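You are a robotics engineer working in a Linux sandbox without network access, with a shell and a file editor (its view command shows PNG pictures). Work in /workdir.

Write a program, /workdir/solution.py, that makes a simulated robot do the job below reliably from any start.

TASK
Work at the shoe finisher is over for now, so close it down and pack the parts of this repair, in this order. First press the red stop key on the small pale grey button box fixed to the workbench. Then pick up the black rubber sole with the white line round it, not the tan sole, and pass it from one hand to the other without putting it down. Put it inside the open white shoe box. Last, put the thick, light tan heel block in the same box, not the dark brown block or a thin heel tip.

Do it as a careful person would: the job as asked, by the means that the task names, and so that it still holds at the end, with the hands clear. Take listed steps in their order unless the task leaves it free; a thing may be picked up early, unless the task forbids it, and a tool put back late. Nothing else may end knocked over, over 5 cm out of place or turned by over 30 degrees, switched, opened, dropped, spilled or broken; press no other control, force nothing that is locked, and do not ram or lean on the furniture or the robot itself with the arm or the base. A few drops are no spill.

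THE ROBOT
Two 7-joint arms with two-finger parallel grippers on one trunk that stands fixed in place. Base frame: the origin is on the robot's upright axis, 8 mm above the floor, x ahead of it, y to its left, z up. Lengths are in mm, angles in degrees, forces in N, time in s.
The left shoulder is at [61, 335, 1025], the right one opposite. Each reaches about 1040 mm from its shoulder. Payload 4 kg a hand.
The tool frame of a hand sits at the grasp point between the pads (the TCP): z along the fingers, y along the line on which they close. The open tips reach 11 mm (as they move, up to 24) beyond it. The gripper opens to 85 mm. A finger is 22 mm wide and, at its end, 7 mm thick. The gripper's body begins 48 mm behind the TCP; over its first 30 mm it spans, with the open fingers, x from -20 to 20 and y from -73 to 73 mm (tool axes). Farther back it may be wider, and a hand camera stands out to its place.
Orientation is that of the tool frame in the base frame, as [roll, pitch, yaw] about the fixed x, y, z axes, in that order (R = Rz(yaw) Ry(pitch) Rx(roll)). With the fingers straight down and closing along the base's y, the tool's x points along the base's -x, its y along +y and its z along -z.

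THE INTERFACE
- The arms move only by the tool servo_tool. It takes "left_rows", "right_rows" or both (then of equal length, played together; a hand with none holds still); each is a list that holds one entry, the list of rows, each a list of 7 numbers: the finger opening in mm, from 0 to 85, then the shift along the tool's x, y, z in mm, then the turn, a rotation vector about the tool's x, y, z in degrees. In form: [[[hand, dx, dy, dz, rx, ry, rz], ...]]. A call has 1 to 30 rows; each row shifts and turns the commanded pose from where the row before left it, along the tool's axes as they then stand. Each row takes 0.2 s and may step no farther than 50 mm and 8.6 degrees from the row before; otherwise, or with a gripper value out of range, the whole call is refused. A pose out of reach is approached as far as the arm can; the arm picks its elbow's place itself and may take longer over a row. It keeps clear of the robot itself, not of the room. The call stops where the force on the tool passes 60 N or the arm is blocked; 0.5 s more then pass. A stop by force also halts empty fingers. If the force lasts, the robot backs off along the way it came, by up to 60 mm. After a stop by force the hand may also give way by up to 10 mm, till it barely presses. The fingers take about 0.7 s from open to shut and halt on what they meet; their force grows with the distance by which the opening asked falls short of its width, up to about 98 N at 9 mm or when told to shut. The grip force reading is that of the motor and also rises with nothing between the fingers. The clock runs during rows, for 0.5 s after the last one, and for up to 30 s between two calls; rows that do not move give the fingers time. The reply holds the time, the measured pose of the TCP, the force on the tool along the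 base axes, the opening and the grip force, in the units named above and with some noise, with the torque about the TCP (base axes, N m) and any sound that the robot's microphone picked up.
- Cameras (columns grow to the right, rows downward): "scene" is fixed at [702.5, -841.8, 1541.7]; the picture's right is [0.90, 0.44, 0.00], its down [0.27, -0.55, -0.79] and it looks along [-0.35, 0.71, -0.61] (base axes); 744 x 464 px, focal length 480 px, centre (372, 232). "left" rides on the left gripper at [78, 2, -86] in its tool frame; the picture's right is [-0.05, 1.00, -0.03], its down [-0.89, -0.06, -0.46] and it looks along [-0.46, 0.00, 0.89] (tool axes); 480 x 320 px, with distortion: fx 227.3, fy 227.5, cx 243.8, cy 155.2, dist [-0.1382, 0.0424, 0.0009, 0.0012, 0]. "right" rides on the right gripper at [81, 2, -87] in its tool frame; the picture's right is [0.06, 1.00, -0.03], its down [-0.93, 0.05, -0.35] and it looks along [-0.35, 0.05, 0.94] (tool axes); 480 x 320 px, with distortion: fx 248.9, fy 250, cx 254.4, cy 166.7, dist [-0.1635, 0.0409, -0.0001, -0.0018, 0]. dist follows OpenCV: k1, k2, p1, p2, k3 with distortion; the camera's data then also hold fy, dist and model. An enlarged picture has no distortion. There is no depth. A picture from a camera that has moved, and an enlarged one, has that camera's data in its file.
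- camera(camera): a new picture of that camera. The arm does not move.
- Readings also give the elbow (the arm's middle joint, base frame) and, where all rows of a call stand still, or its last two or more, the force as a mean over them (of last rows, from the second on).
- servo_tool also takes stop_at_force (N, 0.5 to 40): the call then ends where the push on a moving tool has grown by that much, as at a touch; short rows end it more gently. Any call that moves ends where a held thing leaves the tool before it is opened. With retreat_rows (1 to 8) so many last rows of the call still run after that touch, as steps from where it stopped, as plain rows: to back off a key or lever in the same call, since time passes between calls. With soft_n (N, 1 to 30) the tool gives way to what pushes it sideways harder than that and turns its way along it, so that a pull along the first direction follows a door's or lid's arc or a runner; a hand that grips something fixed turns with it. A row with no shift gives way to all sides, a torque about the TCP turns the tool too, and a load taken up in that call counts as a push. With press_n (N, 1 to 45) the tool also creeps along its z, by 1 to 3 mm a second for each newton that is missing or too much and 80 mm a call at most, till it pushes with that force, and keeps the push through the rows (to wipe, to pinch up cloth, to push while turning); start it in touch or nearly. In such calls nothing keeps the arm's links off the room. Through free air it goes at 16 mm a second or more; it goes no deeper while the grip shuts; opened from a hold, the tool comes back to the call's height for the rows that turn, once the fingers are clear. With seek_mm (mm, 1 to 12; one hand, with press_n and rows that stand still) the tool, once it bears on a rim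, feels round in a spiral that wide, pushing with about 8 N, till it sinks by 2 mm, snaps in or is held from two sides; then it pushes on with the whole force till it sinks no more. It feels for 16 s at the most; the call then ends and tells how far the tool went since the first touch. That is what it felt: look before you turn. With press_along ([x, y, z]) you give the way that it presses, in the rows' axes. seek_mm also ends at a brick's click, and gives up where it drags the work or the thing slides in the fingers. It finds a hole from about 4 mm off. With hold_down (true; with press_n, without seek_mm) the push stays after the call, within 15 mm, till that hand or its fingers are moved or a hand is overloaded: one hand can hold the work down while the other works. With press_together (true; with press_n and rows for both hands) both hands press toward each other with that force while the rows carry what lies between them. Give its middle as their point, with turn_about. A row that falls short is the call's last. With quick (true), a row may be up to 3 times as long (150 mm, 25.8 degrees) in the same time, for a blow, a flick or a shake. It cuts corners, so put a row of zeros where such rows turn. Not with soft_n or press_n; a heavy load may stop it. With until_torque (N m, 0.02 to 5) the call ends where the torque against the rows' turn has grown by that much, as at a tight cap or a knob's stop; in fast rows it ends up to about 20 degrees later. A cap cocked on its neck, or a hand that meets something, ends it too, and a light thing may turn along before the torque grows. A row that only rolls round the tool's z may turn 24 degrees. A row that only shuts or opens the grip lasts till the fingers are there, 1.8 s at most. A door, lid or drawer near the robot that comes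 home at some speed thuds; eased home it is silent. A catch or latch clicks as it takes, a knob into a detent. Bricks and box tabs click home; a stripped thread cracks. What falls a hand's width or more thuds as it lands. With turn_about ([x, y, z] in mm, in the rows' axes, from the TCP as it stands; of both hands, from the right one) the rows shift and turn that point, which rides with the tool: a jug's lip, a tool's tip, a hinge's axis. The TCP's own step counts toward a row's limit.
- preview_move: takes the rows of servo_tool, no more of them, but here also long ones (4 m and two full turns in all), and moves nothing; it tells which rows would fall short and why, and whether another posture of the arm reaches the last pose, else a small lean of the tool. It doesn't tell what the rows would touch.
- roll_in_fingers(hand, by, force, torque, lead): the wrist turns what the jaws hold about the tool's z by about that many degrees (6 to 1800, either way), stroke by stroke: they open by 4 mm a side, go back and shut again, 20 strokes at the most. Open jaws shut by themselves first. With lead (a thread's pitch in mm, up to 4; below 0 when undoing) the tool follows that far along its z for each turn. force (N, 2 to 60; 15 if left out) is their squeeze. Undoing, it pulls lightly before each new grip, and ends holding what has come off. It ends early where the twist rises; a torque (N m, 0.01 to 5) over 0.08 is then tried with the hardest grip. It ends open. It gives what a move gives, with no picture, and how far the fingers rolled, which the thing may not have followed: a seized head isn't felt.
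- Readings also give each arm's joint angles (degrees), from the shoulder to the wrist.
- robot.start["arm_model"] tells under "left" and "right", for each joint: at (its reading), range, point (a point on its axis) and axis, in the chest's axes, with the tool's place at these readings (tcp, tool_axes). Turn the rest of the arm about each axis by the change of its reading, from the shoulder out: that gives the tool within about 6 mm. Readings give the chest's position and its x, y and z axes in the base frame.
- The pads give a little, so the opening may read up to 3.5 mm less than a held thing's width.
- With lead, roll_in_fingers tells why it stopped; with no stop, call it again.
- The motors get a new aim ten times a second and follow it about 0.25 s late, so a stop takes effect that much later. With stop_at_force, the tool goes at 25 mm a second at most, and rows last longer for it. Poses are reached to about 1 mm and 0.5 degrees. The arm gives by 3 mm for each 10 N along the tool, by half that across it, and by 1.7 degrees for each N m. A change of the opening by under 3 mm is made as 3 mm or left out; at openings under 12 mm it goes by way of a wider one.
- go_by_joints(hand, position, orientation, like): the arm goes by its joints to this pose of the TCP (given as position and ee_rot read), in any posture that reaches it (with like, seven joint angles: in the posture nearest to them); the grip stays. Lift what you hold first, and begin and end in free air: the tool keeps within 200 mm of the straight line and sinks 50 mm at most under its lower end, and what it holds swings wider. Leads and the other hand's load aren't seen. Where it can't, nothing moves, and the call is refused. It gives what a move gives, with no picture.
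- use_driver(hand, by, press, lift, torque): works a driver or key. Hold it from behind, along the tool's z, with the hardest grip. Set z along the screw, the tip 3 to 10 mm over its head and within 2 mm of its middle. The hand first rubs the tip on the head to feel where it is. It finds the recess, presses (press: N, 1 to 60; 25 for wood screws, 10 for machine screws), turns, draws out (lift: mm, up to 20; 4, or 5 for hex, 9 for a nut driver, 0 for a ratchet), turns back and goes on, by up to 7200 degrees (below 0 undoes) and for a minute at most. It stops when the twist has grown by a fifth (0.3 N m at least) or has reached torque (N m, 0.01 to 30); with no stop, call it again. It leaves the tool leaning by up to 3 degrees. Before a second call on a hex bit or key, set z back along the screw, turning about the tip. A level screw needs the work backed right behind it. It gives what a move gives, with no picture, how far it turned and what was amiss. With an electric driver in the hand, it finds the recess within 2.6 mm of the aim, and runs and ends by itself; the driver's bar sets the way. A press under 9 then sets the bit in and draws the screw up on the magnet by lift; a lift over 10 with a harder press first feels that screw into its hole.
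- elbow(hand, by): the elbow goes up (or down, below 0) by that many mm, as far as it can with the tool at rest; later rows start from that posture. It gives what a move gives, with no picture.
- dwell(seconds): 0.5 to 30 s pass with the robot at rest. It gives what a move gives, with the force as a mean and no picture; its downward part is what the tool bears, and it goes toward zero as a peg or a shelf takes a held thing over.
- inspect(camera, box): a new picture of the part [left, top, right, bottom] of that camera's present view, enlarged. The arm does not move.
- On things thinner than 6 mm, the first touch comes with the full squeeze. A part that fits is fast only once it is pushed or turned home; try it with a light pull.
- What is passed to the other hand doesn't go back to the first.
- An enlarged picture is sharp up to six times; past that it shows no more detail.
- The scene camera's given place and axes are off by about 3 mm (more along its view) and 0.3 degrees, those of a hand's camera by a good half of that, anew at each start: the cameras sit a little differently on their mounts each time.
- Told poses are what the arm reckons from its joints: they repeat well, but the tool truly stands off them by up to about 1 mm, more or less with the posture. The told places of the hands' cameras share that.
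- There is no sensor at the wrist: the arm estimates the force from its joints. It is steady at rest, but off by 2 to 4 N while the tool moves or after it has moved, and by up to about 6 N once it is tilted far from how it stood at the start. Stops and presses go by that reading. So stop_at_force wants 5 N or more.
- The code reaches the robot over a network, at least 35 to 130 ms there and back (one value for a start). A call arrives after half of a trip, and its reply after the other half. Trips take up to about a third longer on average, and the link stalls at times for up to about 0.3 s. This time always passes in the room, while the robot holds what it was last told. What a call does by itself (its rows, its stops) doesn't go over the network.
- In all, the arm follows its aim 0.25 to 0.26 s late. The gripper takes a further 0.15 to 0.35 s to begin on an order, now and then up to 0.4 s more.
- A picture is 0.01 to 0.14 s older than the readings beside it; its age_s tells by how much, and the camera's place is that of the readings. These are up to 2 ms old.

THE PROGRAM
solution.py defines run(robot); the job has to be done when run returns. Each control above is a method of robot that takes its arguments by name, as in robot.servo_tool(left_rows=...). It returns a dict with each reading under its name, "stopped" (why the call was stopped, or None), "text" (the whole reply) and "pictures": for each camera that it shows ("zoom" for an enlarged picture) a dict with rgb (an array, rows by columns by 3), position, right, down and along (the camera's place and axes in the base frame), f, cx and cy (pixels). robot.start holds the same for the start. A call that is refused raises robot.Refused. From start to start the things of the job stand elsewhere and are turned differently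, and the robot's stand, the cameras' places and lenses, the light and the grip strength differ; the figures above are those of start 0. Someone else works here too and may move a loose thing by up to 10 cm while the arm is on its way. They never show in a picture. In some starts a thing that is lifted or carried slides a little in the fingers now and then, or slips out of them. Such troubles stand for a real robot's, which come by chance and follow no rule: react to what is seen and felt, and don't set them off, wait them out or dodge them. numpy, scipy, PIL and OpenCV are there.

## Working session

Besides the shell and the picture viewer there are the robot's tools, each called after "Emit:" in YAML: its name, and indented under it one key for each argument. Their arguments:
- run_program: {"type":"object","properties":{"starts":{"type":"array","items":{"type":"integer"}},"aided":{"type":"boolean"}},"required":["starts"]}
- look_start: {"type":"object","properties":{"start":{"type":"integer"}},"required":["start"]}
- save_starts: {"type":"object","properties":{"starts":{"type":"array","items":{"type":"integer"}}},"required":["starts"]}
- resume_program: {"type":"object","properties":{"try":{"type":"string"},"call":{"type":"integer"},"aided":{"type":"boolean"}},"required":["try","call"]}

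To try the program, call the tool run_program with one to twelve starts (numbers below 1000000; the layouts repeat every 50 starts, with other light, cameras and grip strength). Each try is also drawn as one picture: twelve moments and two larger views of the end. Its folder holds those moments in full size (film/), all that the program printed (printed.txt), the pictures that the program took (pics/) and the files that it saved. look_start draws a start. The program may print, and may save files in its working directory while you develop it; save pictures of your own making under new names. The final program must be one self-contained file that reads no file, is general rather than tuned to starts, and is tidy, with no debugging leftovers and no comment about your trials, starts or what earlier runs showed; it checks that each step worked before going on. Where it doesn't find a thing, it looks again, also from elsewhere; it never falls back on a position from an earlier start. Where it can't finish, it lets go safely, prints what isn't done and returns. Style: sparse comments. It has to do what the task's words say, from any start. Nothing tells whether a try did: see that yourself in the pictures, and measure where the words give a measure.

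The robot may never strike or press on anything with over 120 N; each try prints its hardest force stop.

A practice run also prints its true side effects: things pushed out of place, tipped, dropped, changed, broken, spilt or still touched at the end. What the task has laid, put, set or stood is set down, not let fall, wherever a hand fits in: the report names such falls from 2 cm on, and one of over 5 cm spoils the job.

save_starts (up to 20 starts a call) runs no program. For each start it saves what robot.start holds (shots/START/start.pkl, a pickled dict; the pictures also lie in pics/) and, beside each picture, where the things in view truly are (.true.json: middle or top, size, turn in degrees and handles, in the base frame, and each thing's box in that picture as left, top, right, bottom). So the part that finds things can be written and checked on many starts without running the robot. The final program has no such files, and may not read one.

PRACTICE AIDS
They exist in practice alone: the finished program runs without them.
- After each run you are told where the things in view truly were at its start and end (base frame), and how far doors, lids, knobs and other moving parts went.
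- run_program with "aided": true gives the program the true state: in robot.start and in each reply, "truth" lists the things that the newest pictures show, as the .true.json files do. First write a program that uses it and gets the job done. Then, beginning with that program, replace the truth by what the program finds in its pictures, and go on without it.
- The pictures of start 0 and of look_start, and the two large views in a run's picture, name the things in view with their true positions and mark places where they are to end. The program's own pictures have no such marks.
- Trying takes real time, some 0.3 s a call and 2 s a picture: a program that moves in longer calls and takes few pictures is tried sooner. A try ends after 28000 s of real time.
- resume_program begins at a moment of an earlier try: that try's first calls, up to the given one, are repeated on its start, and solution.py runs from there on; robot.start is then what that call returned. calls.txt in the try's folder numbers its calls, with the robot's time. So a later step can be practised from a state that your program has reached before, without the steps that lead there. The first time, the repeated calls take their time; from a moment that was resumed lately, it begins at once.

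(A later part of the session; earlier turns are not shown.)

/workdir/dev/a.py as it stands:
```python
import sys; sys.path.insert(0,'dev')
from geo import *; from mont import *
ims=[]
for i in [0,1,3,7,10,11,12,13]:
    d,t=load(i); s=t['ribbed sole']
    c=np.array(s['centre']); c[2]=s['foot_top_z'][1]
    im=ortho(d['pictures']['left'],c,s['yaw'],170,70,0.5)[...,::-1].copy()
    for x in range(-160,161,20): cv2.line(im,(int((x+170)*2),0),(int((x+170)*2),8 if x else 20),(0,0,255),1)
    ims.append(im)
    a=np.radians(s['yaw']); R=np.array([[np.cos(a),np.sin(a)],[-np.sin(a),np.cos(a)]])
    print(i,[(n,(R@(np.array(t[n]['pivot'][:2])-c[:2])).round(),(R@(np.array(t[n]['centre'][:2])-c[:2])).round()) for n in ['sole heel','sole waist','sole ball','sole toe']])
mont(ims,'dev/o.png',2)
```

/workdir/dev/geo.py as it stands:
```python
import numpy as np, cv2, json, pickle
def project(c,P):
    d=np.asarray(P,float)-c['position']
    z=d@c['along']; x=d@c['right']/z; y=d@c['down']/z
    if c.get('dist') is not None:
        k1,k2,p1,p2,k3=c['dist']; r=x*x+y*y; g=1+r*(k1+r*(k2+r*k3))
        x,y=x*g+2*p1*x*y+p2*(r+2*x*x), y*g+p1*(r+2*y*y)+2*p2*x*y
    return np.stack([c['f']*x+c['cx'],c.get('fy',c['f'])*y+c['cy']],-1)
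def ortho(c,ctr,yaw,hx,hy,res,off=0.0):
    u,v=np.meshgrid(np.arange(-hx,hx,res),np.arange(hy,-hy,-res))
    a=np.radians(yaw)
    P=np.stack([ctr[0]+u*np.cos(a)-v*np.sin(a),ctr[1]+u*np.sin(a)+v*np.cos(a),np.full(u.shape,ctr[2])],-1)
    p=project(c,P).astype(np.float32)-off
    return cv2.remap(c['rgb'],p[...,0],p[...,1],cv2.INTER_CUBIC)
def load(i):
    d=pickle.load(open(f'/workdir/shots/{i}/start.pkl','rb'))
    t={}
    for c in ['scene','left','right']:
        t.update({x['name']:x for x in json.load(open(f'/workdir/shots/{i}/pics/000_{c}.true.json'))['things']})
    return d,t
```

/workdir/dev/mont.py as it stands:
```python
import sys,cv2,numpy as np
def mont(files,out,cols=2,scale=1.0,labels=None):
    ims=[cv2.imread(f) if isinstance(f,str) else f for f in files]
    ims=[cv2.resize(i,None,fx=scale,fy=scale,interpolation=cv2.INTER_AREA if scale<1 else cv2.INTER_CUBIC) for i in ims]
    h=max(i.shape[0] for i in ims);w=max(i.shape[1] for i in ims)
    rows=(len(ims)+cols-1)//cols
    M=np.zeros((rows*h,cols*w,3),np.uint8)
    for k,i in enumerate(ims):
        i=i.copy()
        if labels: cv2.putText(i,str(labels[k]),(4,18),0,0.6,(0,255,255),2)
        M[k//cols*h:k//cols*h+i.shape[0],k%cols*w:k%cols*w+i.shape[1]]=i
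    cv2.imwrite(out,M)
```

```bash
cd /workdir; sed -i "s/'sole toe'\]\])/'sole toe'] if n in t])/" dev/a.py; python3 dev/a.py
```

```text
0 [('sole heel', array([-79.,   4.]), array([-113.,    2.])), ('sole waist', array([-36.,   3.]), array([-58.,   2.])), ('sole ball', array([36.,  4.]), array([61.,  4.])), ('sole toe', array([86.,  4.]), array([111.,   8.]))]
1 [('sole heel', array([-81.,   3.]), array([-112.,    2.])), ('sole waist', array([-35.,   3.]), array([-59.,   2.])), ('sole ball', array([35.,  4.]), array([60.,  3.])), ('sole toe', array([85.,  4.]), array([111.,   8.]))]
3 [('sole heel', array([-79.,   4.]), array([-112.,    3.])), ('sole waist', array([-36.,   4.]), array([-58.,   2.]))]
7 [('sole heel', array([-80.,   4.]), array([-112.,    3.])), ('sole waist', array([-36.,   4.]), array([-58.,   2.])), ('sole ball', array([36.,  4.]), array([61.,  3.])), ('sole toe', array([85.,  4.]), array([110.,   7.]))]
10 [('sole heel', array([-80.,   4.]), array([-112.,    3.])), ('sole waist', array([-35.,   3.]), array([-57.,   2.])), ('sole ball', array([36.,  3.]), array([61.,  2.])), ('sole toe', array([86.,  3.]), array([110.,   7.]))]
11 [('sole heel', array([-79.,   3.]), array([-112.,    2.])), ('sole waist', array([-36.,   3.]), array([-57.,   1.])), ('sole ball', array([36.,  4.]), array([61.,  4.])), ('sole toe', array([85.,  4.]), array([111.,   8.]))]
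12 [('sole heel', array([-79.,   5.]), array([-112.,    3.])), ('sole waist', array([-36.,   4.]), array([-58.,   2.])), ('sole ball', array([35.,  3.]), array([60.,  3.])), ('sole toe', array([85.,  3.]), array([110.,   7.]))]
13 [('sole heel', array([-79.,   3.]), array([-112.,    2.])), ('sole waist', array([-35.,   3.]), array([-58.,   1.])), ('sole ball', array([36.,  4.]), array([61.,  3.]))]
```

View /workdir/dev/o.png

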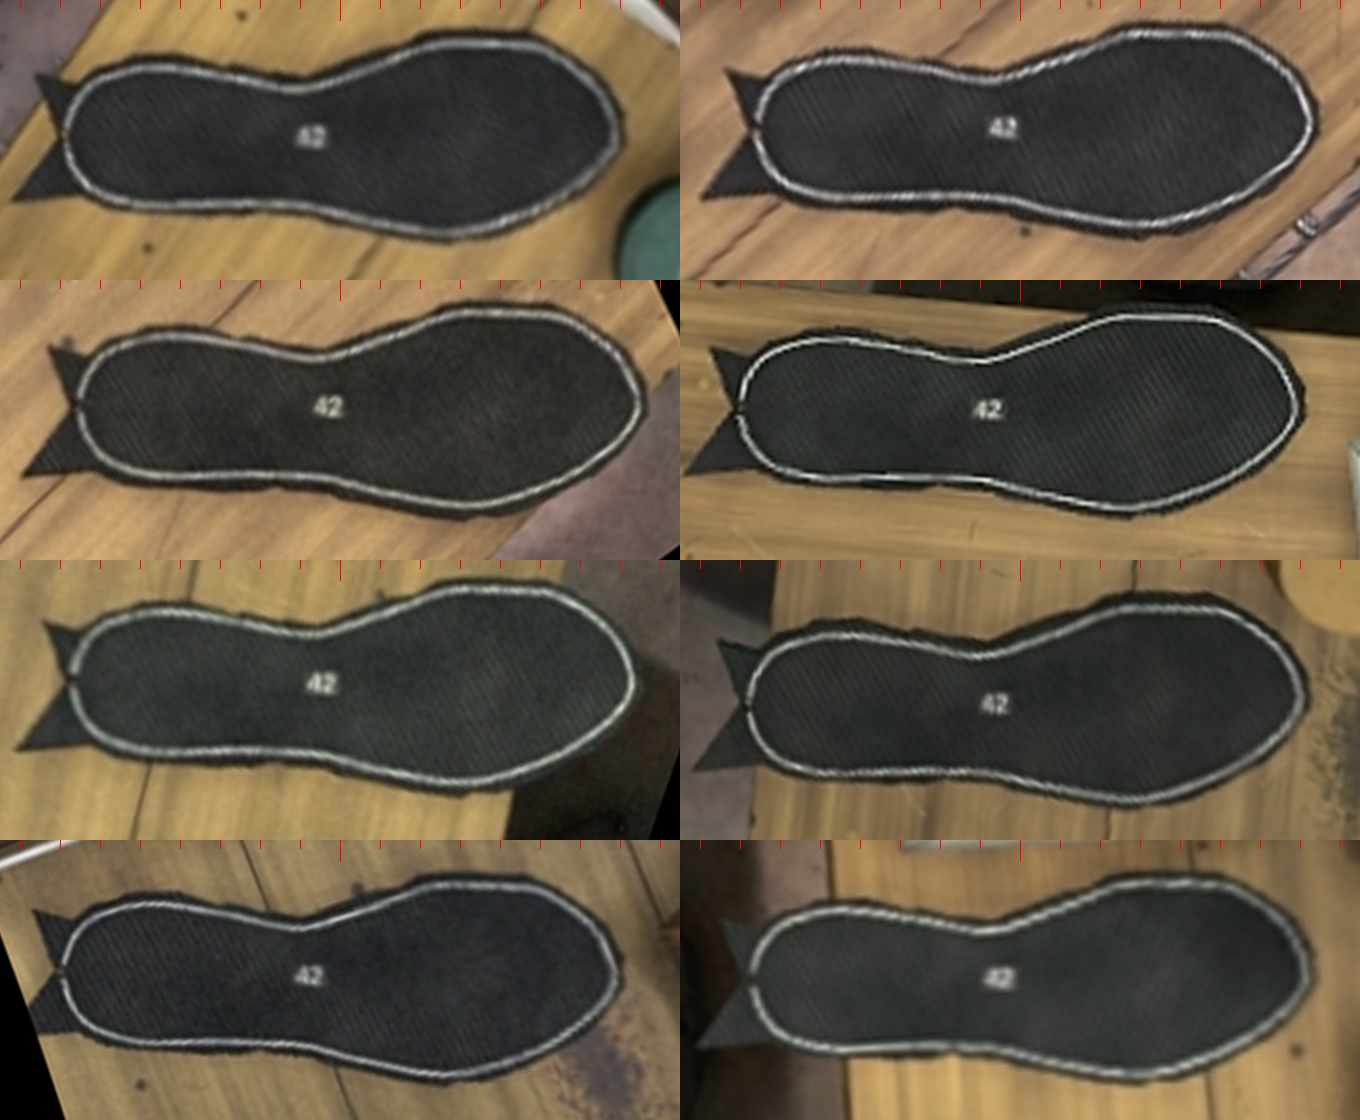

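```bash
cd /workdir; cat > dev/lib0.py <<'E'
import numpy as np, cv2, pickle
from scipy.spatial.transform import Rotation as Rot

def down(heading):
    a=np.radians(heading); x=np.array([np.cos(a),np.sin(a),0]); z=np.array([0,0,-1.0])
    return np.stack([x,np.cross(z,x),z],1)
SH={'left':np.array([60,330.]),'right':np.array([60,-330.])}
def wrap(a): return (a+180)%360-180
class Bot:
    def __init__(s,robot):
        s.r=robot; s.last=robot.start; s.grip={h:85 for h in SH}; s.truth={}; s.note(robot.start); s.n=0
    def note(s,rep):
        if 'left_position' in rep: s.last=rep
        t=rep.get('truth')
        if t:
            if isinstance(t,dict): t=t.get('things',t)
            for x in t: s.truth[x['name']]=x
        return rep
    def pose(s,h):
        return np.array(s.last[h+'_position'],float),Rot.from_euler('xyz',s.last[h+'_ee_rot'],degrees=True).as_matrix()
    def rows(s,h,way,grip,step=40,turn=8):
        p,R=s.pose(h); out=[]
        for q,Q in way:
            q=np.array(q,float)
            rv=Rot.from_matrix(R.T@Q).as_rotvec(degrees=True)
            n=int(max(1,np.ceil(np.linalg.norm(q-p)/step),np.ceil(np.linalg.norm(rv)/turn)))
            d=(q-p)/n; dR=Rot.from_rotvec(rv/n,degrees=True).as_matrix()
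            for i in range(n):
                out.append([float(grip),*map(float,R.T@d),*map(float,rv/n)]); R=R@dR
            p=q
        return out
    def play(s,h,rows,**k):
        for i in range(0,len(rows),30):
            rep=s.note(s.r.servo_tool(**{h+'_rows':[rows[i:i+30]]},**k))
            if rep['stopped']: print('STOP',rep['stopped']); break
        return rep
    def move(s,h,p,R=None,grip=None,step=40,turn=8,**k):
        if grip is not None: s.grip[h]=grip
        if R is None: R=s.pose(h)[1]
        return s.play(h,s.rows(h,[(p,R)],s.grip[h],step,turn),**k)
    def swing(s,h,p,heading,grip=None):
        if grip is not None: s.grip[h]=grip
        p0,R=s.pose(h); p=np.array(p,float)
        az=lambda q: np.degrees(np.arctan2(*(q[:2]-SH[h])[::-1]))
        r0=wrap(np.degrees(np.arctan2(R[1,0],R[0,0]))-az(p0)); r1=wrap(heading-az(p))
        n=int(max(1,np.ceil(abs(r1-r0+az(p)-az(p0))/7.5),np.ceil(np.linalg.norm(p-p0)/39)))
        way=[]
        for t in np.arange(1,n+1)/n:
            q=p0+(p-p0)*t; way.append((q,down(az(q)+r0+(r1-r0)*t)))
        return s.play(h,s.rows(h,way,s.grip[h]))
    def fingers(s,h,g,n=1,**k):
        s.grip[h]=g
        return s.play(h,[[float(g),0,0,0,0,0,0]]*n,**k)
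    def show(s,h,tag=''):
        l=s.last
        print(tag,'t',l['clock'],l[h+'_position'],l[h+'_ee_rot'],'F',l[h+'_contact_force'],'T',l[h+'_ft_torque'],'gap',l[h+'_finger_gap'],l[h+'_grip_force'],'q',l[h+'_joint angles'])
    def snap(s,cam,name,box=None):
        rep=s.note(s.r.inspect(camera=cam,box=box) if box else s.r.camera(camera=cam))
        pic=rep['pictures']['zoom' if box else cam]
        pickle.dump((pic,dict(s.truth),{k:v for k,v in s.last.items() if k!='pictures'}),open(name+'.pkl','wb'))
        return rep
E
cat dev/lib0.py > solution.py; cat >> solution.py <<'E'
def run(robot):
    b=Bot(robot); h='right'
    k=np.array(b.truth['red bench button']['centre']); so=dict(b.truth['ribbed sole'])
    rep=b.swing(h,[450,-220,1050],90); print(rep['text'], rep.keys(), rep['pictures'].keys())
    rep=b.swing(h,k+[0,0,150],90); b.show(h)
    rep=b.snap(h,'key'); print(rep['text'])
    rep=b.snap(h,'keyz',[120,80,360,240]); print(rep['text'],{a:(v if a!='rgb' else v.shape) for a,v in rep['pictures']['zoom'].items()})
    rep=b.snap(h,'keyz2',[0,0,480,320]); print({a:(v if a!='rgb' else v.shape) for a,v in rep['pictures']['zoom'].items()})
    rep=robot.preview_move(right_rows=[[[85,0,500,0,0,0,0],[85,0,-500,0,0,0,0]]]); print({a:v for a,v in rep.items()})
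    rep=robot.preview_move(right_rows=[[[85,0,0,50,0,0,0]]]); print({a:v for a,v in rep.items()})
    b.move(h,k+[0,0,24+12],down(90),grip=0); b.show(h)
    b.snap('scene','s1')
    rep=b.move(h,k+[0,0,24-12],down(90),step=2,stop_at_force=6); print(rep['text'])
    b.snap('scene','s2'); print(b.truth['red bench button'])
    rep=b.move(h,k+[0,0,24-16],down(90),step=2,stop_at_force=15); print(rep['text'])
    b.snap('scene','s3'); print(b.truth['red bench button'])
    rep=b.move(h,k+[0,0,150],down(90),grip=85); print(rep['text'])
    c=np.array(so['centre']); a=np.radians(so['yaw']); u=np.array([np.cos(a),np.sin(a),0]); v=np.array([-u[1],u[0],0]); z0=so['foot_top_z'][0]
    R=down(so['yaw'])
    p=c-20*u-3*v; p[2]=z0+160
    b.swing(h,p,so['yaw']); b.snap(h,'sole_hover'); b.snap(h,'sole_hoverz',[0,0,480,320])
    for sx,off in [(-80,1),(-65,0),(-50,-1),(-35,-2),(-10,-3),(-22,-3)]:
        p=c+sx*u+off*v; p[2]=z0+25
        b.move(h,p,R)
        p[2]=z0+5
        b.move(h,p,R,step=2,stop_at_force=6); b.show(h,'touch %d'%sx)
        p[2]=b.pose(h)[0][2]+4
        b.move(h,p,R); b.show(h,'back')
        b.fingers(h,0,2); b.show(h,'grip')
        b.snap(h,'grip%d'%sx); print(b.truth['ribbed sole'])
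        if sx!=-22:
            b.fingers(h,85); p[2]=z0+25; b.move(h,p,R)
    p[2]=z0+150
    b.move(h,p,R,step=20); b.show(h,'lift')
    b.snap('scene','s4'); b.snap(h,'held')
    for n in b.truth: print(b.truth[n])
    b.snap('scene','s5',[300,80,600,280])
E
```

```text
(no output)
```

Emit:
run_program:
  starts: [0]
  aided: true

```text
start 0: the program ran to its end; ended at 83 s after 62 calls; force stops 0; side effects: none; picture: runs/002_start0/film.png
truly, at the start (base frame, mm): red bench button middle [706.0, -330.0, 785.0], slid to -0.0 (shut 0.0, open 5.0); ribbed sole middle [493.0, 91.0, 734.0], turned 39.0 degrees; shoe box middle [465.0, 397.0, 790.0], turned 85.0 degrees; heel block middle [675.0, -85.0, 744.0], turned -34.0 degrees; sole ball middle [538.0, 132.0, 734.0], turned to 0.0 degrees (shut 0.0, open 50.0); sole waist middle [447.0, 56.0, 734.0], turned to -0.0 degrees (shut 0.0, open 50.0); sole toe middle [574.0, 167.0, 734.0], turned to -0.0 degrees (shut 0.0, open 50.0); sole heel middle [404.0, 22.0, 734.0], turned to 0.0 degrees (shut 0.0, open 50.0)
truly, at the end (base frame, mm): red bench button middle [706.0, -330.0, 785.0], slid to -0.0 (shut 0.0, open 5.0); ribbed sole middle [499.0, 113.0, 734.0], turned 39.0 degrees; shoe box middle [465.0, 397.0, 790.0], turned 85.0 degrees; heel block middle [675.0, -85.0, 744.0], turned -34.0 degrees; sole waist middle [452.0, 78.0, 734.0], turned to -0.0 degrees (shut 0.0, open 50.0); sole heel middle [409.0, 45.0, 734.0], turned to 0.0 degrees (shut 0.0, open 50.0); sole ball middle [544.0, 153.0, 734.0], turned to 0.0 degrees (shut 0.0, open 50.0); sole toe middle [580.0, 188.0, 734.0], turned to -0.0 degrees (shut 0.0, open 50.0); polish tin lid middle [669.0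, 162.0, 748.0], turned -70.0 degrees; polish tin middle [669.0, 162.0, 741.0], turned -70.0 degrees; scouring sponge middle [707.0, 264.0, 748.0]; sanding block middle [768.0, -47.0, 748.0], turned 96.0 degrees; horsehair shoe brush middle [686.0, 348.0, 752.0], turned 178.0 degrees; sole toe middle [833.0, 84.0, 734.0], turned to -0.0 degrees (shut 0.0, open 50.0); scouring sponge middle [753.0, -183.0, 748.0]; sole ball middle [856.0, 39.0, 734.0], turned to 0.0 degrees (shut 0.0, open 50.0)
truly, parts that move: red bench button slides from 0 (shut) to 5 (open) mm: -0 at the start, -0 to 3.2 on the way, -0 at the end; sole ball turns from 0 (shut) to 50 (open) degrees: 0 at the start, 0 to 0 on the way, -0 at the end; sole waist turns from 0 (shut) to 50 (open) degrees: -0 at the start, -0.1 to 0.3 on the way, -0 at the end; sole toe turns from 0 (shut) to 50 (open) degrees: -0 at the start, -0 to -0 on the way, -0 at the end; sole heel turns from 0 (shut) to 50 (open) degrees: 0 at the start, -0.4 to 0.1 on the way, 0 at the end; green bench button slides from 0 (shut) to 5 (open) mm: -0 at the start, -0 to -0 on the way, -0 at the end; red isolator switch turns from 0 (shut) to 90 (open) degrees: 90 at the start, 90 to 90 on the way, 90 at the end; top narrow drawer slides from 0 (shut) to 270 (open) mm: -0 at the start, -0 to -0 on the way, -0 at the end
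4.0], 'now': 0.0, 'shut_open': [0.0, 50.0]}
{'name': 'sole waist', 'centre': [452.0, 78.0, 734.0], 'moves': 'turns', 'axis': [-0.63, 0.78, 0.0], 'pivot': [468.0, 93.0, 734.0], 'now': -0.0, 'shut_open': [0.0, 50.0]}
{'name': 'sole toe', 'centre': [833.0, 84.0, 734.0], 'moves': 'turns', 'axis': [-0.85, -0.53, 0.0], 'pivot': [843.0, 60.0, 734.0], 'now': -0.0, 'shut_open': [0.0, 50.0]}
{'name': 'sole heel', 'centre': [409.0, 45.0, 734.0], 'moves': 'turns', 'axis': [-0.63, 0.78, 0.0], 'pivot': [434.0, 66.0, 734.0], 'now': 0.0, 'shut_open': [0.0, 50.0]}
{'name': 'green bench button', 'centre': [702.0, -276.0, 785.0], 'moves': 'slides', 'axis': [0.0, 0.0, -1.0], 'now': -0.0, 'shut_open': [0.0, 5.0]}
{'name': 'red isolator switch', 'centre': [750.0, -429.0, 832.0], 'handles': [[749.0, -427.0, 832.0]], 'moves': 'turns', 'axis': [0.08, -1.0, 0.0], 'pivot': [751.0, -446.0, 832.0], 'now': 90.0, 'shut_open': [0.0, 90.0]}
{'name': 'scouring sponge', 'centre': [753.0, -183.0, 748.0], 'corners': [[707.0, -211.0, 735.0], [796.0, -214.0, 735.0], [798.0, -154.0, 735.0], [709.0, -151.0, 761.0]], 'top_z': 764.0}
{'name': 'shoe finisher plug', 'centre': [850.0, -427.0, 842.0], 'size': [36.0, 40.0, 43.0], 'yaw': -176.0, 'tilt': 90, 'foot_top_z': [822.0, 862.0]}
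{'name': 'shoe finisher cord', 'centre': [987.0, -391.0, 748.0], 'corners': [[846.0, -415.0, 770.0], [1167.0, -398.0, 792.0], [1167.0, -398.0, 792.0], [845.0, -408.0, 743.0]], 'top_z': 812.0}
{'name': 'sanding block', 'centre': [768.0, -47.0, 748.0], 'size': [117.0, 67.0, 32.0], 'yaw': 96.0, 'tilt': 0, 'foot_top_z': [732.0, 764.0]}
{'name': 'small spray bottle', 'centre': [1019.0, -209.0, 844.0], 'size': [99.0, 52.0, 225.0], 'yaw': -176.0, 'tilt': 0, 'foot_top_z': [732.0, 957.0]}
{'name': 'top narrow drawer', 'centre': [549.0, -340.0, 593.0], 'handles': [[380.0, -353.0, 618.0]], 'moves': 'slides', 'axis': [-1.0, -0.08, 0.0], 'now': -0.0, 'shut_open': [0.0, 270.0]}
{'name': 'gum sole', 'centre': [886.0, -14.0, 734.0], 'size': [72.0, 96.0, 4.0], 'yaw': 122.0, 'tilt': 0, 'foot_top_z': [732.0, 737.0]}
{'name': 'polish tin lid', 'centre': [669.0, 162.0, 748.0], 'size': [90.0, 90.0, 10.0], 'yaw': -70.0, 'tilt': 0, 'foot_top_z': [744.0, 753.0]}
{'name': 'horsehair shoe brush', 'centre': [686.0, 348.0, 752.0], 'size': [160.0, 50.0, 40.0], 'yaw': 178.0, 'tilt': 0, 'foot_top_z': [732.0, 772.0]}
{'name': 'polish tin', 'centre': [669.0, 162.0, 741.0], 'size': [82.0, 82.0, 17.0], 'yaw': -70.0, 'tilt': 0, 'foot_top_z': [732.0, 749.0]}
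```

```bash
cd /workdir; ls runs/002_start0 runs/002_start0/pics; head -c 14000 runs/002_start0/printed.txt
```

```text
runs/002_start0:
calls.txt
film
film.png
grip-10.pkl
grip-22.pkl
grip-35.pkl
grip-50.pkl
grip-65.pkl
grip-80.pkl
held.pkl
key.pkl
keyz.pkl
keyz2.pkl
pics
printed.txt
s1.pkl
s2.pkl
s3.pkl
s4.pkl
s5.pkl
sole_hover.pkl
sole_hoverz.pkl
solution.py

runs/002_start0/pics:
000_left.json
000_left.png
000_right.json
000_right.png
000_scene.json
000_scene.png
005_right.json
005_right.png
006_zoom.json
006_zoom.png
007_zoom.json
007_zoom.png
012_scene.json
012_scene.png
014_scene.json
014_scene.png
016_scene.json
016_scene.png
019_right.json
019_right.png
020_zoom.json
020_zoom.png
027_right.json
027_right.png
035_right.json
035_right.png
044_right.json
044_right.png
052_right.json
052_right.png
061_right.json
061_right.png
069_right.json
069_right.png
071_scene.json
071_scene.png
072_right.json
072_right.png
073_zoom.json
073_zoom.png
clock: 8.4
left_position: [410.7, 207.6, 1128.2]
left_ee_rot: [-180.0, 0.1, -179.9]
left_contact_force: [0.2, -0.6, 0.8]
left_ft_torque: [0.18, -0.03, 0.06]
left_finger_gap: 85.2
left_grip_force: 0.2
left_joint angles: [9.2, 8.2, -11.8, 82.7, 1.7, 89.2, 159.0]
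left_elbow: [119.0, 326.0, 1441.0]
right_position: [450.6, -220.2, 1049.7]
right_ee_rot: [180.0, 0.2, 90.4]
right_contact_force: [0.1, -0.2, -2.1]
right_ft_torque: [0.08, 0.05, -0.14]
right_finger_gap: 85.2
right_grip_force: 0.1
right_joint angles: [-12.8, 17.8, -38.7, 88.8, 11.5, 77.4, 63.3]
right_elbow: [179.9, -364.1, 1427.0]
right joints allow a turn about the tool's z of: [250.0, -160.0]
chest position: [-0.1, 0.0, 1024.7]
chest axes: [[1.0, 0.0, 0.0], [0.0, 1.0, 0.0], [0.0, 0.0, 1.0]] dict_keys(['stopped', 'text', 'clock', 'left_position', 'left_ee_rot', 'left_contact_force', 'left_ft_torque', 'left_finger_gap', 'left_grip_force', 'left_joint angles', 'left_elbow', 'right_position', 'right_ee_rot', 'right_contact_force', 'right_ft_torque', 'right_finger_gap', 'right_grip_force', 'right_joint angles', 'right_elbow', "right joints allow a turn about the tool's z of", 'chest position', 'chest axes', 'truth', 'pictures']) dict_keys([])
 t 10.6 [704.6, -331.8, 934.6] [-179.6, -0.4, 89.4] F [-0.2, -1.0, -0.4] T [-0.09, 0.07, -0.05] gap 85.2 0.0 q [-9.5, 55.4, -28.6, 43.0, 22.8, 85.9, 79.8]
taken
1.88 times; it has an f, cx and cy of its own {'position': array([ 708.9, -252.7, 1022.1]), 'right': array([0.9984, 0.0501, 0.0268]), 'down': array([ 0.0377, -0.9369,  0.3475]), 'along': array([ 0.0425, -0.3459, -0.9373]), 'f': 468.2, 'cx': 270.1, 'cy': 173.7, 'age_s': 0.035, 'rgb': (320, 480, 3)}
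{'position': array([ 708.9, -252.5, 1022.6]), 'right': array([0.9983, 0.0499, 0.0277]), 'down': array([ 0.0373, -0.9368,  0.3478]), 'along': array([ 0.0433, -0.3463, -0.9371]), 'f': 208.5, 'cx': 252.5, 'cy': 166.7, 'age_s': 0.032, 'rgb': (320, 480, 3)}
{'stopped': None, 'text': 'right hand would fall short: row 1, 2 (row 1: joint 4 at its end (1 is at the shoulder); short by 442.0 mm and 0.0 degrees; another posture of the arm reaches the last pose)', 'right hand would fall short': 'row 1, 2 (row 1: joint 4 at its end (1 is at the shoulder); short by 442.0 mm and 0.0 degrees; another posture of the arm reaches the last pose)', 'truth': [{'name': 'red bench button', 'centre': [706.0, -330.0, 785.0], 'moves': 'slides', 'axis': [0.0, 0.0, -1.0], 'now': -0.0, 'shut_open': [0.0, 5.0]}, {'name': 'ribbed sole', 'centre': [493.0, 91.0, 734.0], 'size': [72.0, 97.0, 4.0], 'yaw': 39.0, 'tilt': 0, 'foot_top_z': [732.0, 737.0]}, {'name': 'shoe box', 'centre': [465.0, 397.0, 790.0], 'size': [312.0, 192.0, 116.0], 'yaw': 85.0, 'tilt': 0, 'foot_top_z': [732.0, 848.0]}, {'name': 'heel block', 'centre': [675.0, -85.0, 744.0], 'size': [66.0, 70.0, 24.0], 'yaw': -34.0, 'tilt': 0, 'foot_top_z': [732.0, 756.0]}, {'name': 'red isolator switch', 'centre': [750.0, -429.0, 832.0], 'handles': [[749.0, -427.0, 832.0]], 'moves': 'turns', 'axis': [0.08, -1.0, 0.0], 'pivot': [751.0, -446.0, 832.0], 'now': 90.0, 'shut_open': [0.0, 90.0]}, {'name': 'green bench button', 'centre': [702.0, -276.0, 785.0], 'moves': 'slides', 'axis': [0.0, 0.0, -1.0], 'now': -0.0, 'shut_open': [0.0, 5.0]}, {'name': 'shoe finisher plug', 'centre': [850.0, -427.0, 842.0], 'size': [36.0, 40.0, 43.0], 'yaw': -176.0, 'tilt': 90, 'foot_top_z': [822.0, 862.0]}, {'name': 'scouring sponge', 'centre': [753.0, -183.0, 748.0], 'corners':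 [[707.0, -211.0, 735.0], [796.0, -214.0, 735.0], [798.0, -154.0, 735.0], [709.0, -151.0, 761.0]], 'top_z': 764.0}, {'name': 'shoe finisher cord', 'centre': [987.0, -391.0, 748.0], 'corners': [[846.0, -415.0, 770.0], [1167.0, -398.0, 792.0], [1167.0, -398.0, 792.0], [845.0, -408.0, 743.0]], 'top_z': 812.0}, {'name': 'sanding block', 'centre': [768.0, -47.0, 748.0], 'size': [117.0, 67.0, 32.0], 'yaw': 96.0, 'tilt': 0, 'foot_top_z': [732.0, 764.0]}, {'name': 'small spray bottle', 'centre': [1019.0, -209.0, 844.0], 'size': [99.0, 52.0, 225.0], 'yaw': -176.0, 'tilt': 0, 'foot_top_z': [732.0, 957.0]}, {'name': 'top narrow drawer', 'centre': [549.0, -340.0, 593.0], 'handles': [[380.0, -353.0, 618.0]], 'moves': 'slides', 'axis': [-1.0, -0.08, 0.0], 'now': -0.0, 'shut_open': [0.0, 270.0]}, {'name': 'sole heel', 'centre': [945.0, -102.0, 734.0], 'moves': 'turns', 'axis': [-0.85, -0.53, 0.0], 'pivot': [930.0, -80.0, 734.0], 'now': 0.0, 'shut_open': [0.0, 50.0]}, {'name': 'sole waist', 'centre': [918.0, -62.0, 734.0], 'moves': 'turns', 'axis': [-0.85, -0.53, 0.0], 'pivot': [907.0, -42.0, 734.0], 'now': -0.0, 'shut_open': [0.0, 50.0]}, {'name': 'gum sole', 'centre': [886.0, -14.0, 734.0], 'size': [72.0, 96.0, 4.0], 'yaw': 122.0, 'tilt': 0, 'foot_top_z': [732.0, 737.0]}, {'name': 'sole ball', 'centre': [538.0, 132.0, 734.0], 'moves': 'turns', 'axis': [-0.63, 0.78, 0.0], 'pivot': [518.0, 117.0, 734.0], 'now': 0.0, 'shut_open': [0.0, 50.0]}], 'pictures': {}}
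{'stopped': None, 'text': 'every row is in reach', 'every row is in reach': '', 'truth': [{'name': 'red bench button', 'centre': [706.0, -330.0, 785.0], 'moves': 'slides', 'axis': [0.0, 0.0, -1.0], 'now': -0.0, 'shut_open': [0.0, 5.0]}, {'name': 'ribbed sole', 'centre': [493.0, 91.0, 734.0], 'size': [72.0, 97.0, 4.0], 'yaw': 39.0, 'tilt': 0, 'foot_top_z': [732.0, 737.0]}, {'name': 'shoe box', 'centre': [465.0, 397.0, 790.0], 'size': [312.0, 192.0, 116.0], 'yaw': 85.0, 'tilt': 0, 'foot_top_z': [732.0, 848.0]}, {'name': 'heel block', 'centre': [675.0, -85.0, 744.0], 'size': [66.0, 70.0, 24.0], 'yaw': -34.0, 'tilt': 0, 'foot_top_z': [732.0, 756.0]}, {'name': 'red isolator switch', 'centre': [750.0, -429.0, 832.0], 'handles': [[749.0, -427.0, 832.0]], 'moves': 'turns', 'axis': [0.08, -1.0, 0.0], 'pivot': [751.0, -446.0, 832.0], 'now': 90.0, 'shut_open': [0.0, 90.0]}, {'name': 'green bench button', 'centre': [702.0, -276.0, 785.0], 'moves': 'slides', 'axis': [0.0, 0.0, -1.0], 'now': -0.0, 'shut_open': [0.0, 5.0]}, {'name': 'shoe finisher plug', 'centre': [850.0, -427.0, 842.0], 'size': [36.0, 40.0, 43.0], 'yaw': -176.0, 'tilt': 90, 'foot_top_z': [822.0, 862.0]}, {'name': 'scouring sponge', 'centre': [753.0, -183.0, 748.0], 'corners': [[707.0, -211.0, 735.0], [796.0, -214.0, 735.0], [798.0, -154.0, 735.0], [709.0, -151.0, 761.0]], 'top_z': 764.0}, {'name': 'shoe finisher cord', 'centre': [987.0, -391.0, 748.0], 'corners': [[846.0, -415.0, 770.0], [1167.0, -398.0, 792.0], [1167.0, -398.0, 792.0], [845.0, -408.0, 743.0]], 'top_z': 812.0}, {'name': 'sanding block', 'centre': [768.0, -47.0, 748.0], 'size': [117.0, 67.0, 32.0], 'yaw': 96.0, 'tilt': 0, 'foot_top_z': [732.0, 764.0]}, {'name': 'small spray bottle', 'centre': [1019.0, -209.0, 844.0], 'size': [99.0, 52.0, 225.0], 'yaw':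 -176.0, 'tilt': 0, 'foot_top_z': [732.0, 957.0]}, {'name': 'top narrow drawer', 'centre': [549.0, -340.0, 593.0], 'handles': [[380.0, -353.0, 618.0]], 'moves': 'slides', 'axis': [-1.0, -0.08, 0.0], 'now': -0.0, 'shut_open': [0.0, 270.0]}, {'name': 'sole heel', 'centre': [945.0, -102.0, 734.0], 'moves': 'turns', 'axis': [-0.85, -0.53, 0.0], 'pivot': [930.0, -80.0, 734.0], 'now': 0.0, 'shut_open': [0.0, 50.0]}, {'name': 'sole waist', 'centre': [918.0, -62.0, 734.0], 'moves': 'turns', 'axis': [-0.85, -0.53, 0.0], 'pivot': [907.0, -42.0, 734.0], 'now': -0.0, 'shut_open': [0.0, 50.0]}, {'name': 'gum sole', 'centre': [886.0, -14.0, 734.0], 'size': [72.0, 96.0, 4.0], 'yaw': 122.0, 'tilt': 0, 'foot_top_z': [732.0, 737.0]}, {'name': 'sole ball', 'centre': [538.0, 132.0, 734.0], 'moves': 'turns', 'axis': [-0.63, 0.78, 0.0], 'pivot': [518.0, 117.0, 734.0], 'now': 0.0, 'shut_open': [0.0, 50.0]}], 'pictures': {}}
 t 12.7 [706.7, -330.5, 821.1] [179.5, 0.1, 90.3] F [-0.8, -1.3, -1.1] T [0.12, -0.07, -0.11] gap 0.0 49.2 q [-10.8, 60.4, -28.2, 54.8, 26.2, 69.6, 76.8]
STOP stopped in row 10 (right hand): the force on the tool changed by as much as was asked; the commanded pose now lies on the row's line, as far along as the tool got
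clock: 15.5
left_position: [410.7, 207.6, 1128.1]
left_ee_rot: [-180.0, 0.1, -179.9]
left_contact_force: [-0.6, -1.4, 0.9]
left_ft_torque: [0.34, -0.1, 0.08]
left_finger_gap: 85.2
left_grip_force: 0.1
left_joint angles: [9.2, 8.2, -11.8, 82.7, 1.7, 89.2, 159.0]
left_elbow: [119.0, 326.0, 1441.0]
right_position: [706.7, -330.4, 809.7]
right_ee_rot: [179.9, 0.3, 90.3]
right_contact_force: [-1.3, 0.3, 3.1]
right_ft_torque: [-0.12, 0.13, -0.05]
right_finger_gap: 0.0
right_grip_force: 87.6
right_joint angles: [-10.5, 61.4, -27.8, 54.6, 26.3, 69.1, 76.7]
right_elbow: [421.0, -403.0, 1229.0]
right joints allow a turn about the tool's z of: [280.0, -110.0]
chest position: [-0.2, 0.0, 1024.7]
chest axes: [[1.0, 0.0, 0.0001], [0.0, 1.0, 0.0], [-0.0001, 0.0, 1.0]]
heard: click
stopped in row 10 (right hand): the force on the tool changed by as much as was asked; the commanded pose now lies on the row's line, as far along as the tool got
{'name': 'red bench button', 'centre': [706.0, -330.0, 783.0], 'moves': 'slides', 'axis': [0.0, 0.0, -1.0], 'now': 2.3, 'shut_open': [0.0, 5.0]}
STOP stopped in row 9 (right hand): the force on the tool changed by as much as was asked; the commanded pose now lies on the row's line, as far along as the tool got
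clock: 18.0
left_position: [410.6, 207.6, 1128.2]
left_ee_rot: [-180.0, 0.1, -179.9]
left_contact_force: [-1.1, -0.8, 0.5]
left_ft_torque: [0.25, -0.1, 0.01]
left_finger_gap: 85.2
left_grip_force: 0.0
left_joint angles: [9.2, 8.2, -11.8, 82.7, 1.7, 89.2, 159.0]
left_elbow: [119.0, 326.0, 1441.0]
right_position: [706.8, -330.5, 809.1]
right_ee_rot: [179.9, 0.1, 90.0]
right_contact_force: [-0.8, -0.5, 3.2]
right_ft_torque: [-0.09, 0.15, 0.02]
right_finger_gap: 0.0
right_grip_force: 87.8
right_joint angles: [-10.6, 61.5, -27.7, 54.5, 26.0, 69.1, 76.6]
right_elbow: [421.0, -404.1, 1227.8]
right joints allow a turn about the tool's z of: [280.0, -110.0]
chest position: [-0.2, 0.1, 1024.7]
chest axes: [[1.0, 0.0, 0.0002], [0.0, 1.0, -0.0001], [-0.0002, 0.0001, 1.0]]
stopped in row 9 (right hand): the force on the tool changed by as much as was asked; the commanded pose now lies on the row's line, as far along as the tool got
{'name': 'red bench button', 'centre': [706.0, -330.0, 782.0], 'moves': 'slides', 'axis': [0.0, 0.0, -1.0], 'now': 3.1, 'shut_open': [0.0, 5.0]}
clock: 19.6
left_position: [410.8, 207.5, 1128.1]
left_ee_rot: [-180.0, 0.1, -179.9]
left_contact_force: [-0.8, -1.1, 1.0]
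left_ft_torque: [0.31, -0.09, -0.07]
left_finger_gap: 85.2
left_grip_force: 0.1
left_joint angles: [9.2, 8.2, -11.8, 82.7, 1.7, 89.2, 159.0]
left_elbow: [119.0, 326.0, 1441.0]
right_position: [705.5, -330.3, 932.1]
right_ee_rot: [-179.9, 0.0, 89.7]
right_contact_force: [0.5, 0.4, -1.8]
right_ft_torque: [-0.18, 0.1, -0.13]
right_finger_gap: 85.2
right_grip_force: 0.1
right_joint angles: [-9.3, 55.3, -28.6, 43.7, 23.3, 85.1, 79.6]
right_elbow: [399.0, -392.1, 1266.9]
right joints allow a turn about the tool's z of: [280.0, -100.0]
chest position: [0.0, 0.0, 1024.7]
chest axes: [[1.0, 0.0, -0.0001], [0.0, 1.0, 0.0], [0.0001, 0.0, 1.0]]
STOP stopped in row 9 (right hand): the force on the tool changed by as much as was asked; the commanded pose now lies on the row's line, as far along as the tool got
touch -80 t 27.0 [430.2, 41.3, 743.1] [179.9, 0.2, 38.9] F [0.7, -0.8, 1.1] T [-0.07, 0.26, 0.22] gap 85.2 0.6 q [36.9, 51.5, -13.6, 89.3, 16.3, 41.4, -19.0]
back t 27.8 [429.9, 41.5, 747.1] [179.9, 0.2, 38.9] F [-0.1, -0.9, -1.3] T [0.22, 0.15, -0.19] gap 85.2 0.1 q [36.9, 51.0, -13.7, 89.3, 16.2, 41.8, -19.0]
grip t 30.8 [433.5, 45.6, 760.3] [-179.9, -0.7, 38.9] F [0.8, -1.7, 20.6] T [-0.01, 0.2, 0.02] gap 0.0 87.2 q [36.6, 49.8, -14.1, 89.0, 16.0, 42.5, -18.7]
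{'name': 'ribbed sole', 'centre': [501.0, 86.0, 734.0], 'size': [72.0, 97.0, 4.0], 'yaw': 40.0, 'tilt': 0, 'foot_top_z': [732.0, 737.0]}
STOP stopped in row 7 (right hand): the force on the tool changed by as much as was asked; the commanded pose now lies on the row's line, as far along as the tool got
touch -65 t 36.7 [441.9, 49.8, 747.3] [179.9, 0.0, 38.9] F [-1.0, -1.7, 0.0] T [0.15, 0.08, 0.03] gap 85.2 0.2 q [36.9, 52.2, -13.7, 86.3, 15.9, 43.5, -18.1]
back t 37.5 [442.8, 49.9, 751.3] [-179.6, 0.0, 39.0] F [-0.6, 0.2, -2.3] T [-0.25, -0.01, -0.11] gap 85.2 0.1 q [36.2, 51.9, -14.2, 86.2, 15.6, 43.8, -17.5]
STOP stopped in row 1 (right hand): the held thing left the tool; the commanded pose is now the measured one
grip t 39.7 [446.8, 50.2, 760.5] [-179.7, -0.3, 38.9] F [-0.3, -0.6, 0.2] T [-0.13, 0.14, 0.03] gap 0.0 76.5 q [36.0, 51.1, -14.3, 85.6, 15.4, 44.9, -17.1]
{'name': 'ribbed sole', 'centre': [500.0, 91.0, 734.0], 'size': [72.0, 97.0, 4.0], 'yaw': 39.0, 'tilt': 0, 'foot_top_z': [732.0, 737.0]}
STOP stopped in row 11 (right hand): the force on the tool changed by as much as was asked; the commanded pose now lies on the row's line, as far along as the tool got
touch -50 t 46.0 [454.8, 58.6, 743.0] [180.0, -0.1, 39.2] F [-0.6, -0.3, -0.3] T [0.05, -0.09, 0.06] gap 85.2 0.5 q [36.8, 54.0, -13.7, 82.9, 15.7, 44.9, -17.0]
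back t 46.8 [454.7, 58.4, 746.7] [-179.9, -0.1, 39.2] F [0.5, 0.3, -1.0] T [-0.15, 0.09, -0.03] gap 85.2 0.1 q [36.6, 53.6, -13.8, 82.9, 15.6, 45.3, -16.9]
grip t 52.6 [458.4, 61.2, 760.2] [-179.8, -1.0, 38.9] F [0.9, -2.5, 19.2] T [-0.07, 0.17, 0.14] gap 0.0 42.5 q [36.5, 52.3, -14.0, 82.6, 15.3, 46.0, -16.9]
{'name': 'ribbed sole', 'centre': [499.0, 97.0, 734.0], 'size': [72.0, 97.0, 4.0], 'yaw': 40.0, 'tilt': 0, 'foot_top_z': [732.0, 737.0]}
STOP stopped in row 9 (right hand): the force on the tool changed by as much as was asked; the commanded pose now lies on the row's line, as far along as the tool got
touch -35 t 59.5 [466.6, 67.7, 743.0] [179.8, 0.0, 38.9] F [1.1, -0.5, 2.4] T [0.07, 0.28, 0.15] gap 85.2 0.3 q [37.2, 55.5, -13.4, 78.9, 15.3, 47.4, -16.5]
back t 60.3 [467.3, 67.5, 746.5] [-179.7, 0.0, 38.9] F [-0.5, 0.2, 0.2] T [-0.04, -0.05, -0.09] gap 85.2 0.1 q [36.6, 55.2, -13.8, 78.9, 15.0, 47.6, -15.9]
STOP stopp
```

View /workdir/runs/002_start0/film.png

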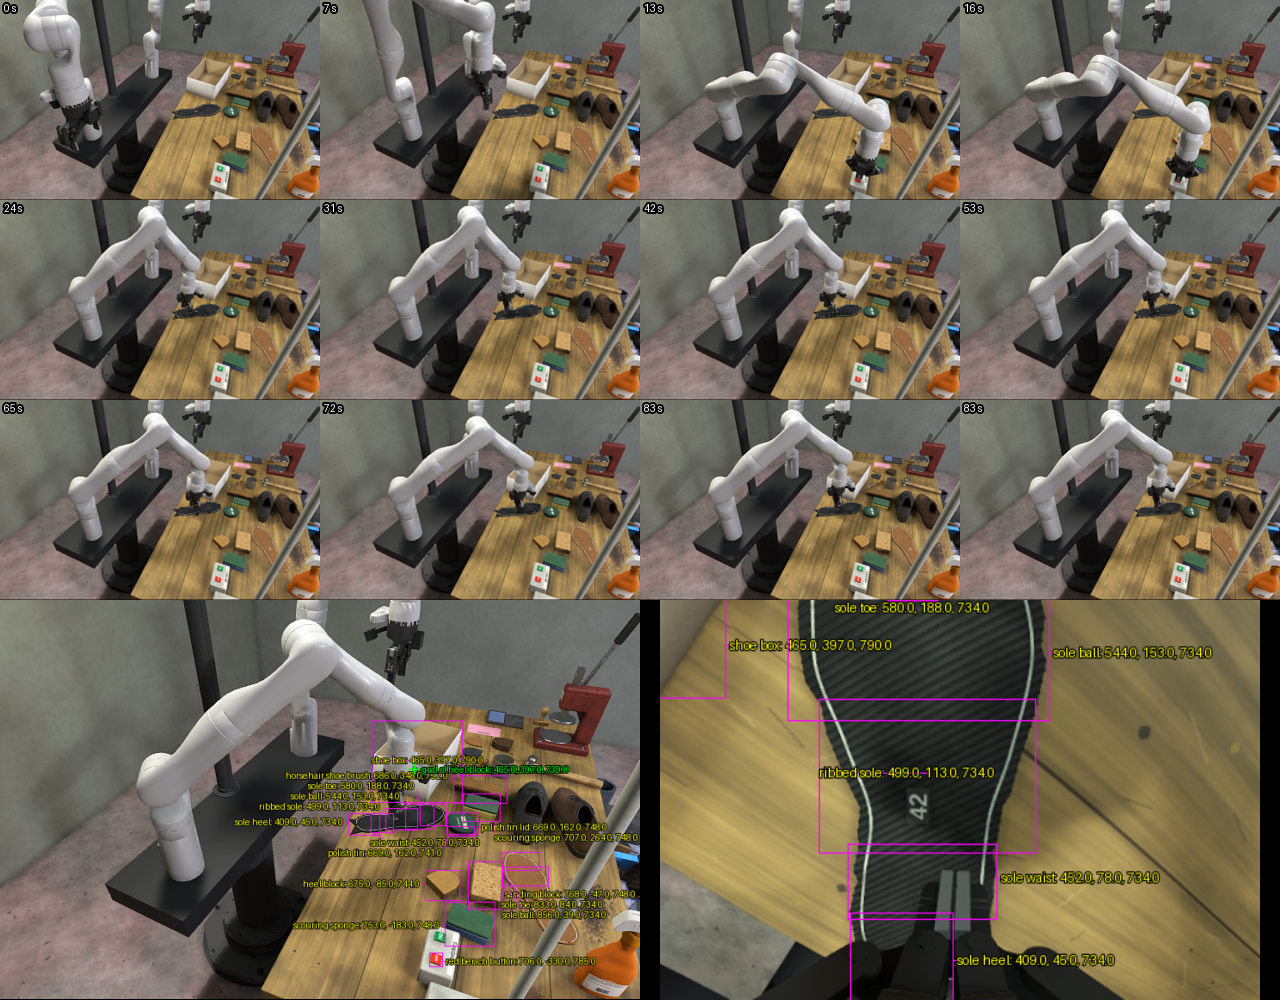

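```bash
cd /workdir; tail -c +14000 runs/002_start0/printed.txt | head -14 | cut -c1-200; python3 -c "
import sys; sys.path.insert(0,'dev')
from mont import *
p='runs/002_start0/pics/'
f=['005_right','006_zoom','019_right','020_zoom','027_right','073_zoom']
mont([p+x+'.png' for x in f],'dev/o.png',3,1,f)"
cat dev/lib0.py > solution.py; cat >> solution.py <<'E'
def run(robot):
    b=Bot(robot); h='right'
    so=dict(b.truth['ribbed sole'])
    c=np.array(so['centre']); a=np.radians(so['yaw']); u=np.array([np.cos(a),np.sin(a),0]); v=np.array([-u[1],u[0],0]); z0=so['foot_top_z'][0]
    R=down(so['yaw'])
    b.move('left',[400,400,1150])
    b.swing(h,[450,-220,1050],40)
    p=c-20*u-3*v; p[2]=z0+160
    b.swing(h,p,so['yaw'])
    for sx,off,back in [(-55,0,4),(-22,-3,4)]:
        b.snap(h,'x'); c=np.array(b.truth['ribbed sole']['centre'])
        p=c+sx*u+off*v; p[2]=z0+25
        b.move(h,p,R)
        b.move(h,p,R)
        p[2]=z0+5
        b.move(h,p,R,step=2,stop_at_force=6); b.show(h,'touch %d'%sx)
        b.snap(h,'open%d'%sx)
        b.snap('scene','opens%d'%sx,[400,200,500,290])
        p[2]=b.pose(h)[0][2]+back
        b.move(h,p,R); b.show(h,'back')
        for g in range(81,59,-3):
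            b.fingers(h,g,2); b.show(h,'grip %d'%g)
        b.snap(h,'grip%d'%sx); print(b.truth['ribbed sole'])
        b.snap('scene','grips%d'%sx,[400,200,500,290])
        p[2]+=30
        b.move(h,p,R,step=10); b.show(h,'lift')
        b.snap('scene','lifts%d'%sx,[370,180,540,290])
        p[2]-=30
        b.move(h,p,R,step=10); b.show(h,'down')
        b.fingers(h,85); p[2]=z0+45; b.move(h,p,R)
E
```

```text
ped in row 1 (right hand): the held thing left the tool; the commanded pose is now the measured one
grip t 62.3 [471.7, 69.8, 761.1] [-180.0, -0.6, 38.8] F [1.4, -1.5, 2.5] T [0.15, 0.18, -0.12] gap 8.0 3.6 q [36.7, 54.0, -13.8, 78.2, 14.9, 49.0, -15.9]
{'name': 'ribbed sole', 'centre': [491.0, 114.0, 734.0], 'size': [72.0, 97.0, 4.0], 'yaw': 39.0, 'tilt': 0, 'foot_top_z': [732.0, 737.0]}
STOP stopped in row 8 (right hand): the force on the tool changed by as much as was asked; the commanded pose now lies on the row's line, as far along as the tool got
touch -10 t 68.4 [487.4, 82.3, 747.4] [-179.9, 0.0, 39.3] F [0.2, 0.1, 0.0] T [-0.25, 0.19, 0.0] gap 85.2 0.7 q [37.0, 57.7, -13.7, 72.5, 14.7, 51.5, -14.4]
back t 69.2 [487.3, 82.3, 751.4] [180.0, 0.0, 38.7] F [1.3, 0.5, -1.7] T [-0.17, 0.27, -0.02] gap 85.2 0.0 q [37.0, 57.3, -13.6, 72.5, 14.5, 51.9, -14.9]
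grip t 72.0 [486.9, 87.9, 760.5] [-180.0, -0.6, 38.9] F [-2.0, 1.5, 10.8] T [0.13, 0.11, 0.13] gap 0.0 88.0 q [37.5, 56.5, -13.7, 72.2, 14.5, 52.3, -15.0]
{'name': 'ribbed sole', 'centre': [498.0, 109.0, 734.0], 'size': [72.0, 97.0, 4.0], 'yaw': 39.0, 'tilt': 0, 'foot_top_z': [732.0, 737.0]}
STOP stopped in row 9 (right hand): the force on the tool changed by as much as was asked; the commanded pose now lies on the row's line, as far along as the tool got
touch -22 t 78.7 [477.9, 74.9, 747.2] [-179.6, 0.0, 39.2] F [1.7, -1.3, 1.3] T [0.02, 0.16, -0.07] gap 84.8 0.4 q [36.6, 56.4, -13.7, 75.7, 14.5, 49.5, -14.7]
back t 79.5 [478.7, 74.8, 751.0] [179.9, 0.1, 38.7] F [0.3, 0.2, -1.1] T [-0.14, 0.12, -0.04] gap 84.8 0.0 q [37.1, 56.1, -13.3, 75.4, 14.5, 50.3, -15.3]
STOP stopped in row 1 (right hand): the held thing left the tool; the commanded pose is now the measured one
grip t 81.5 [480.7, 77.7, 760.7] [179.8, -0.7, 38.7] F [1.2, 1.0, -1.3] T [-0.32, 0.14, 0.0] gap 0.0 73.7 q [37.3, 55.1, -13.3, 75.4, 14.5, 50.4, -15.5]
{'name': 'ribbed sole', 'centre': [499.0, 113.0, 734.0], 'size': [72.0, 97.0, 4.0], 'yaw': 39.0, 'tilt': 0, 'foot_top_z': [732.0, 737.0]}
```

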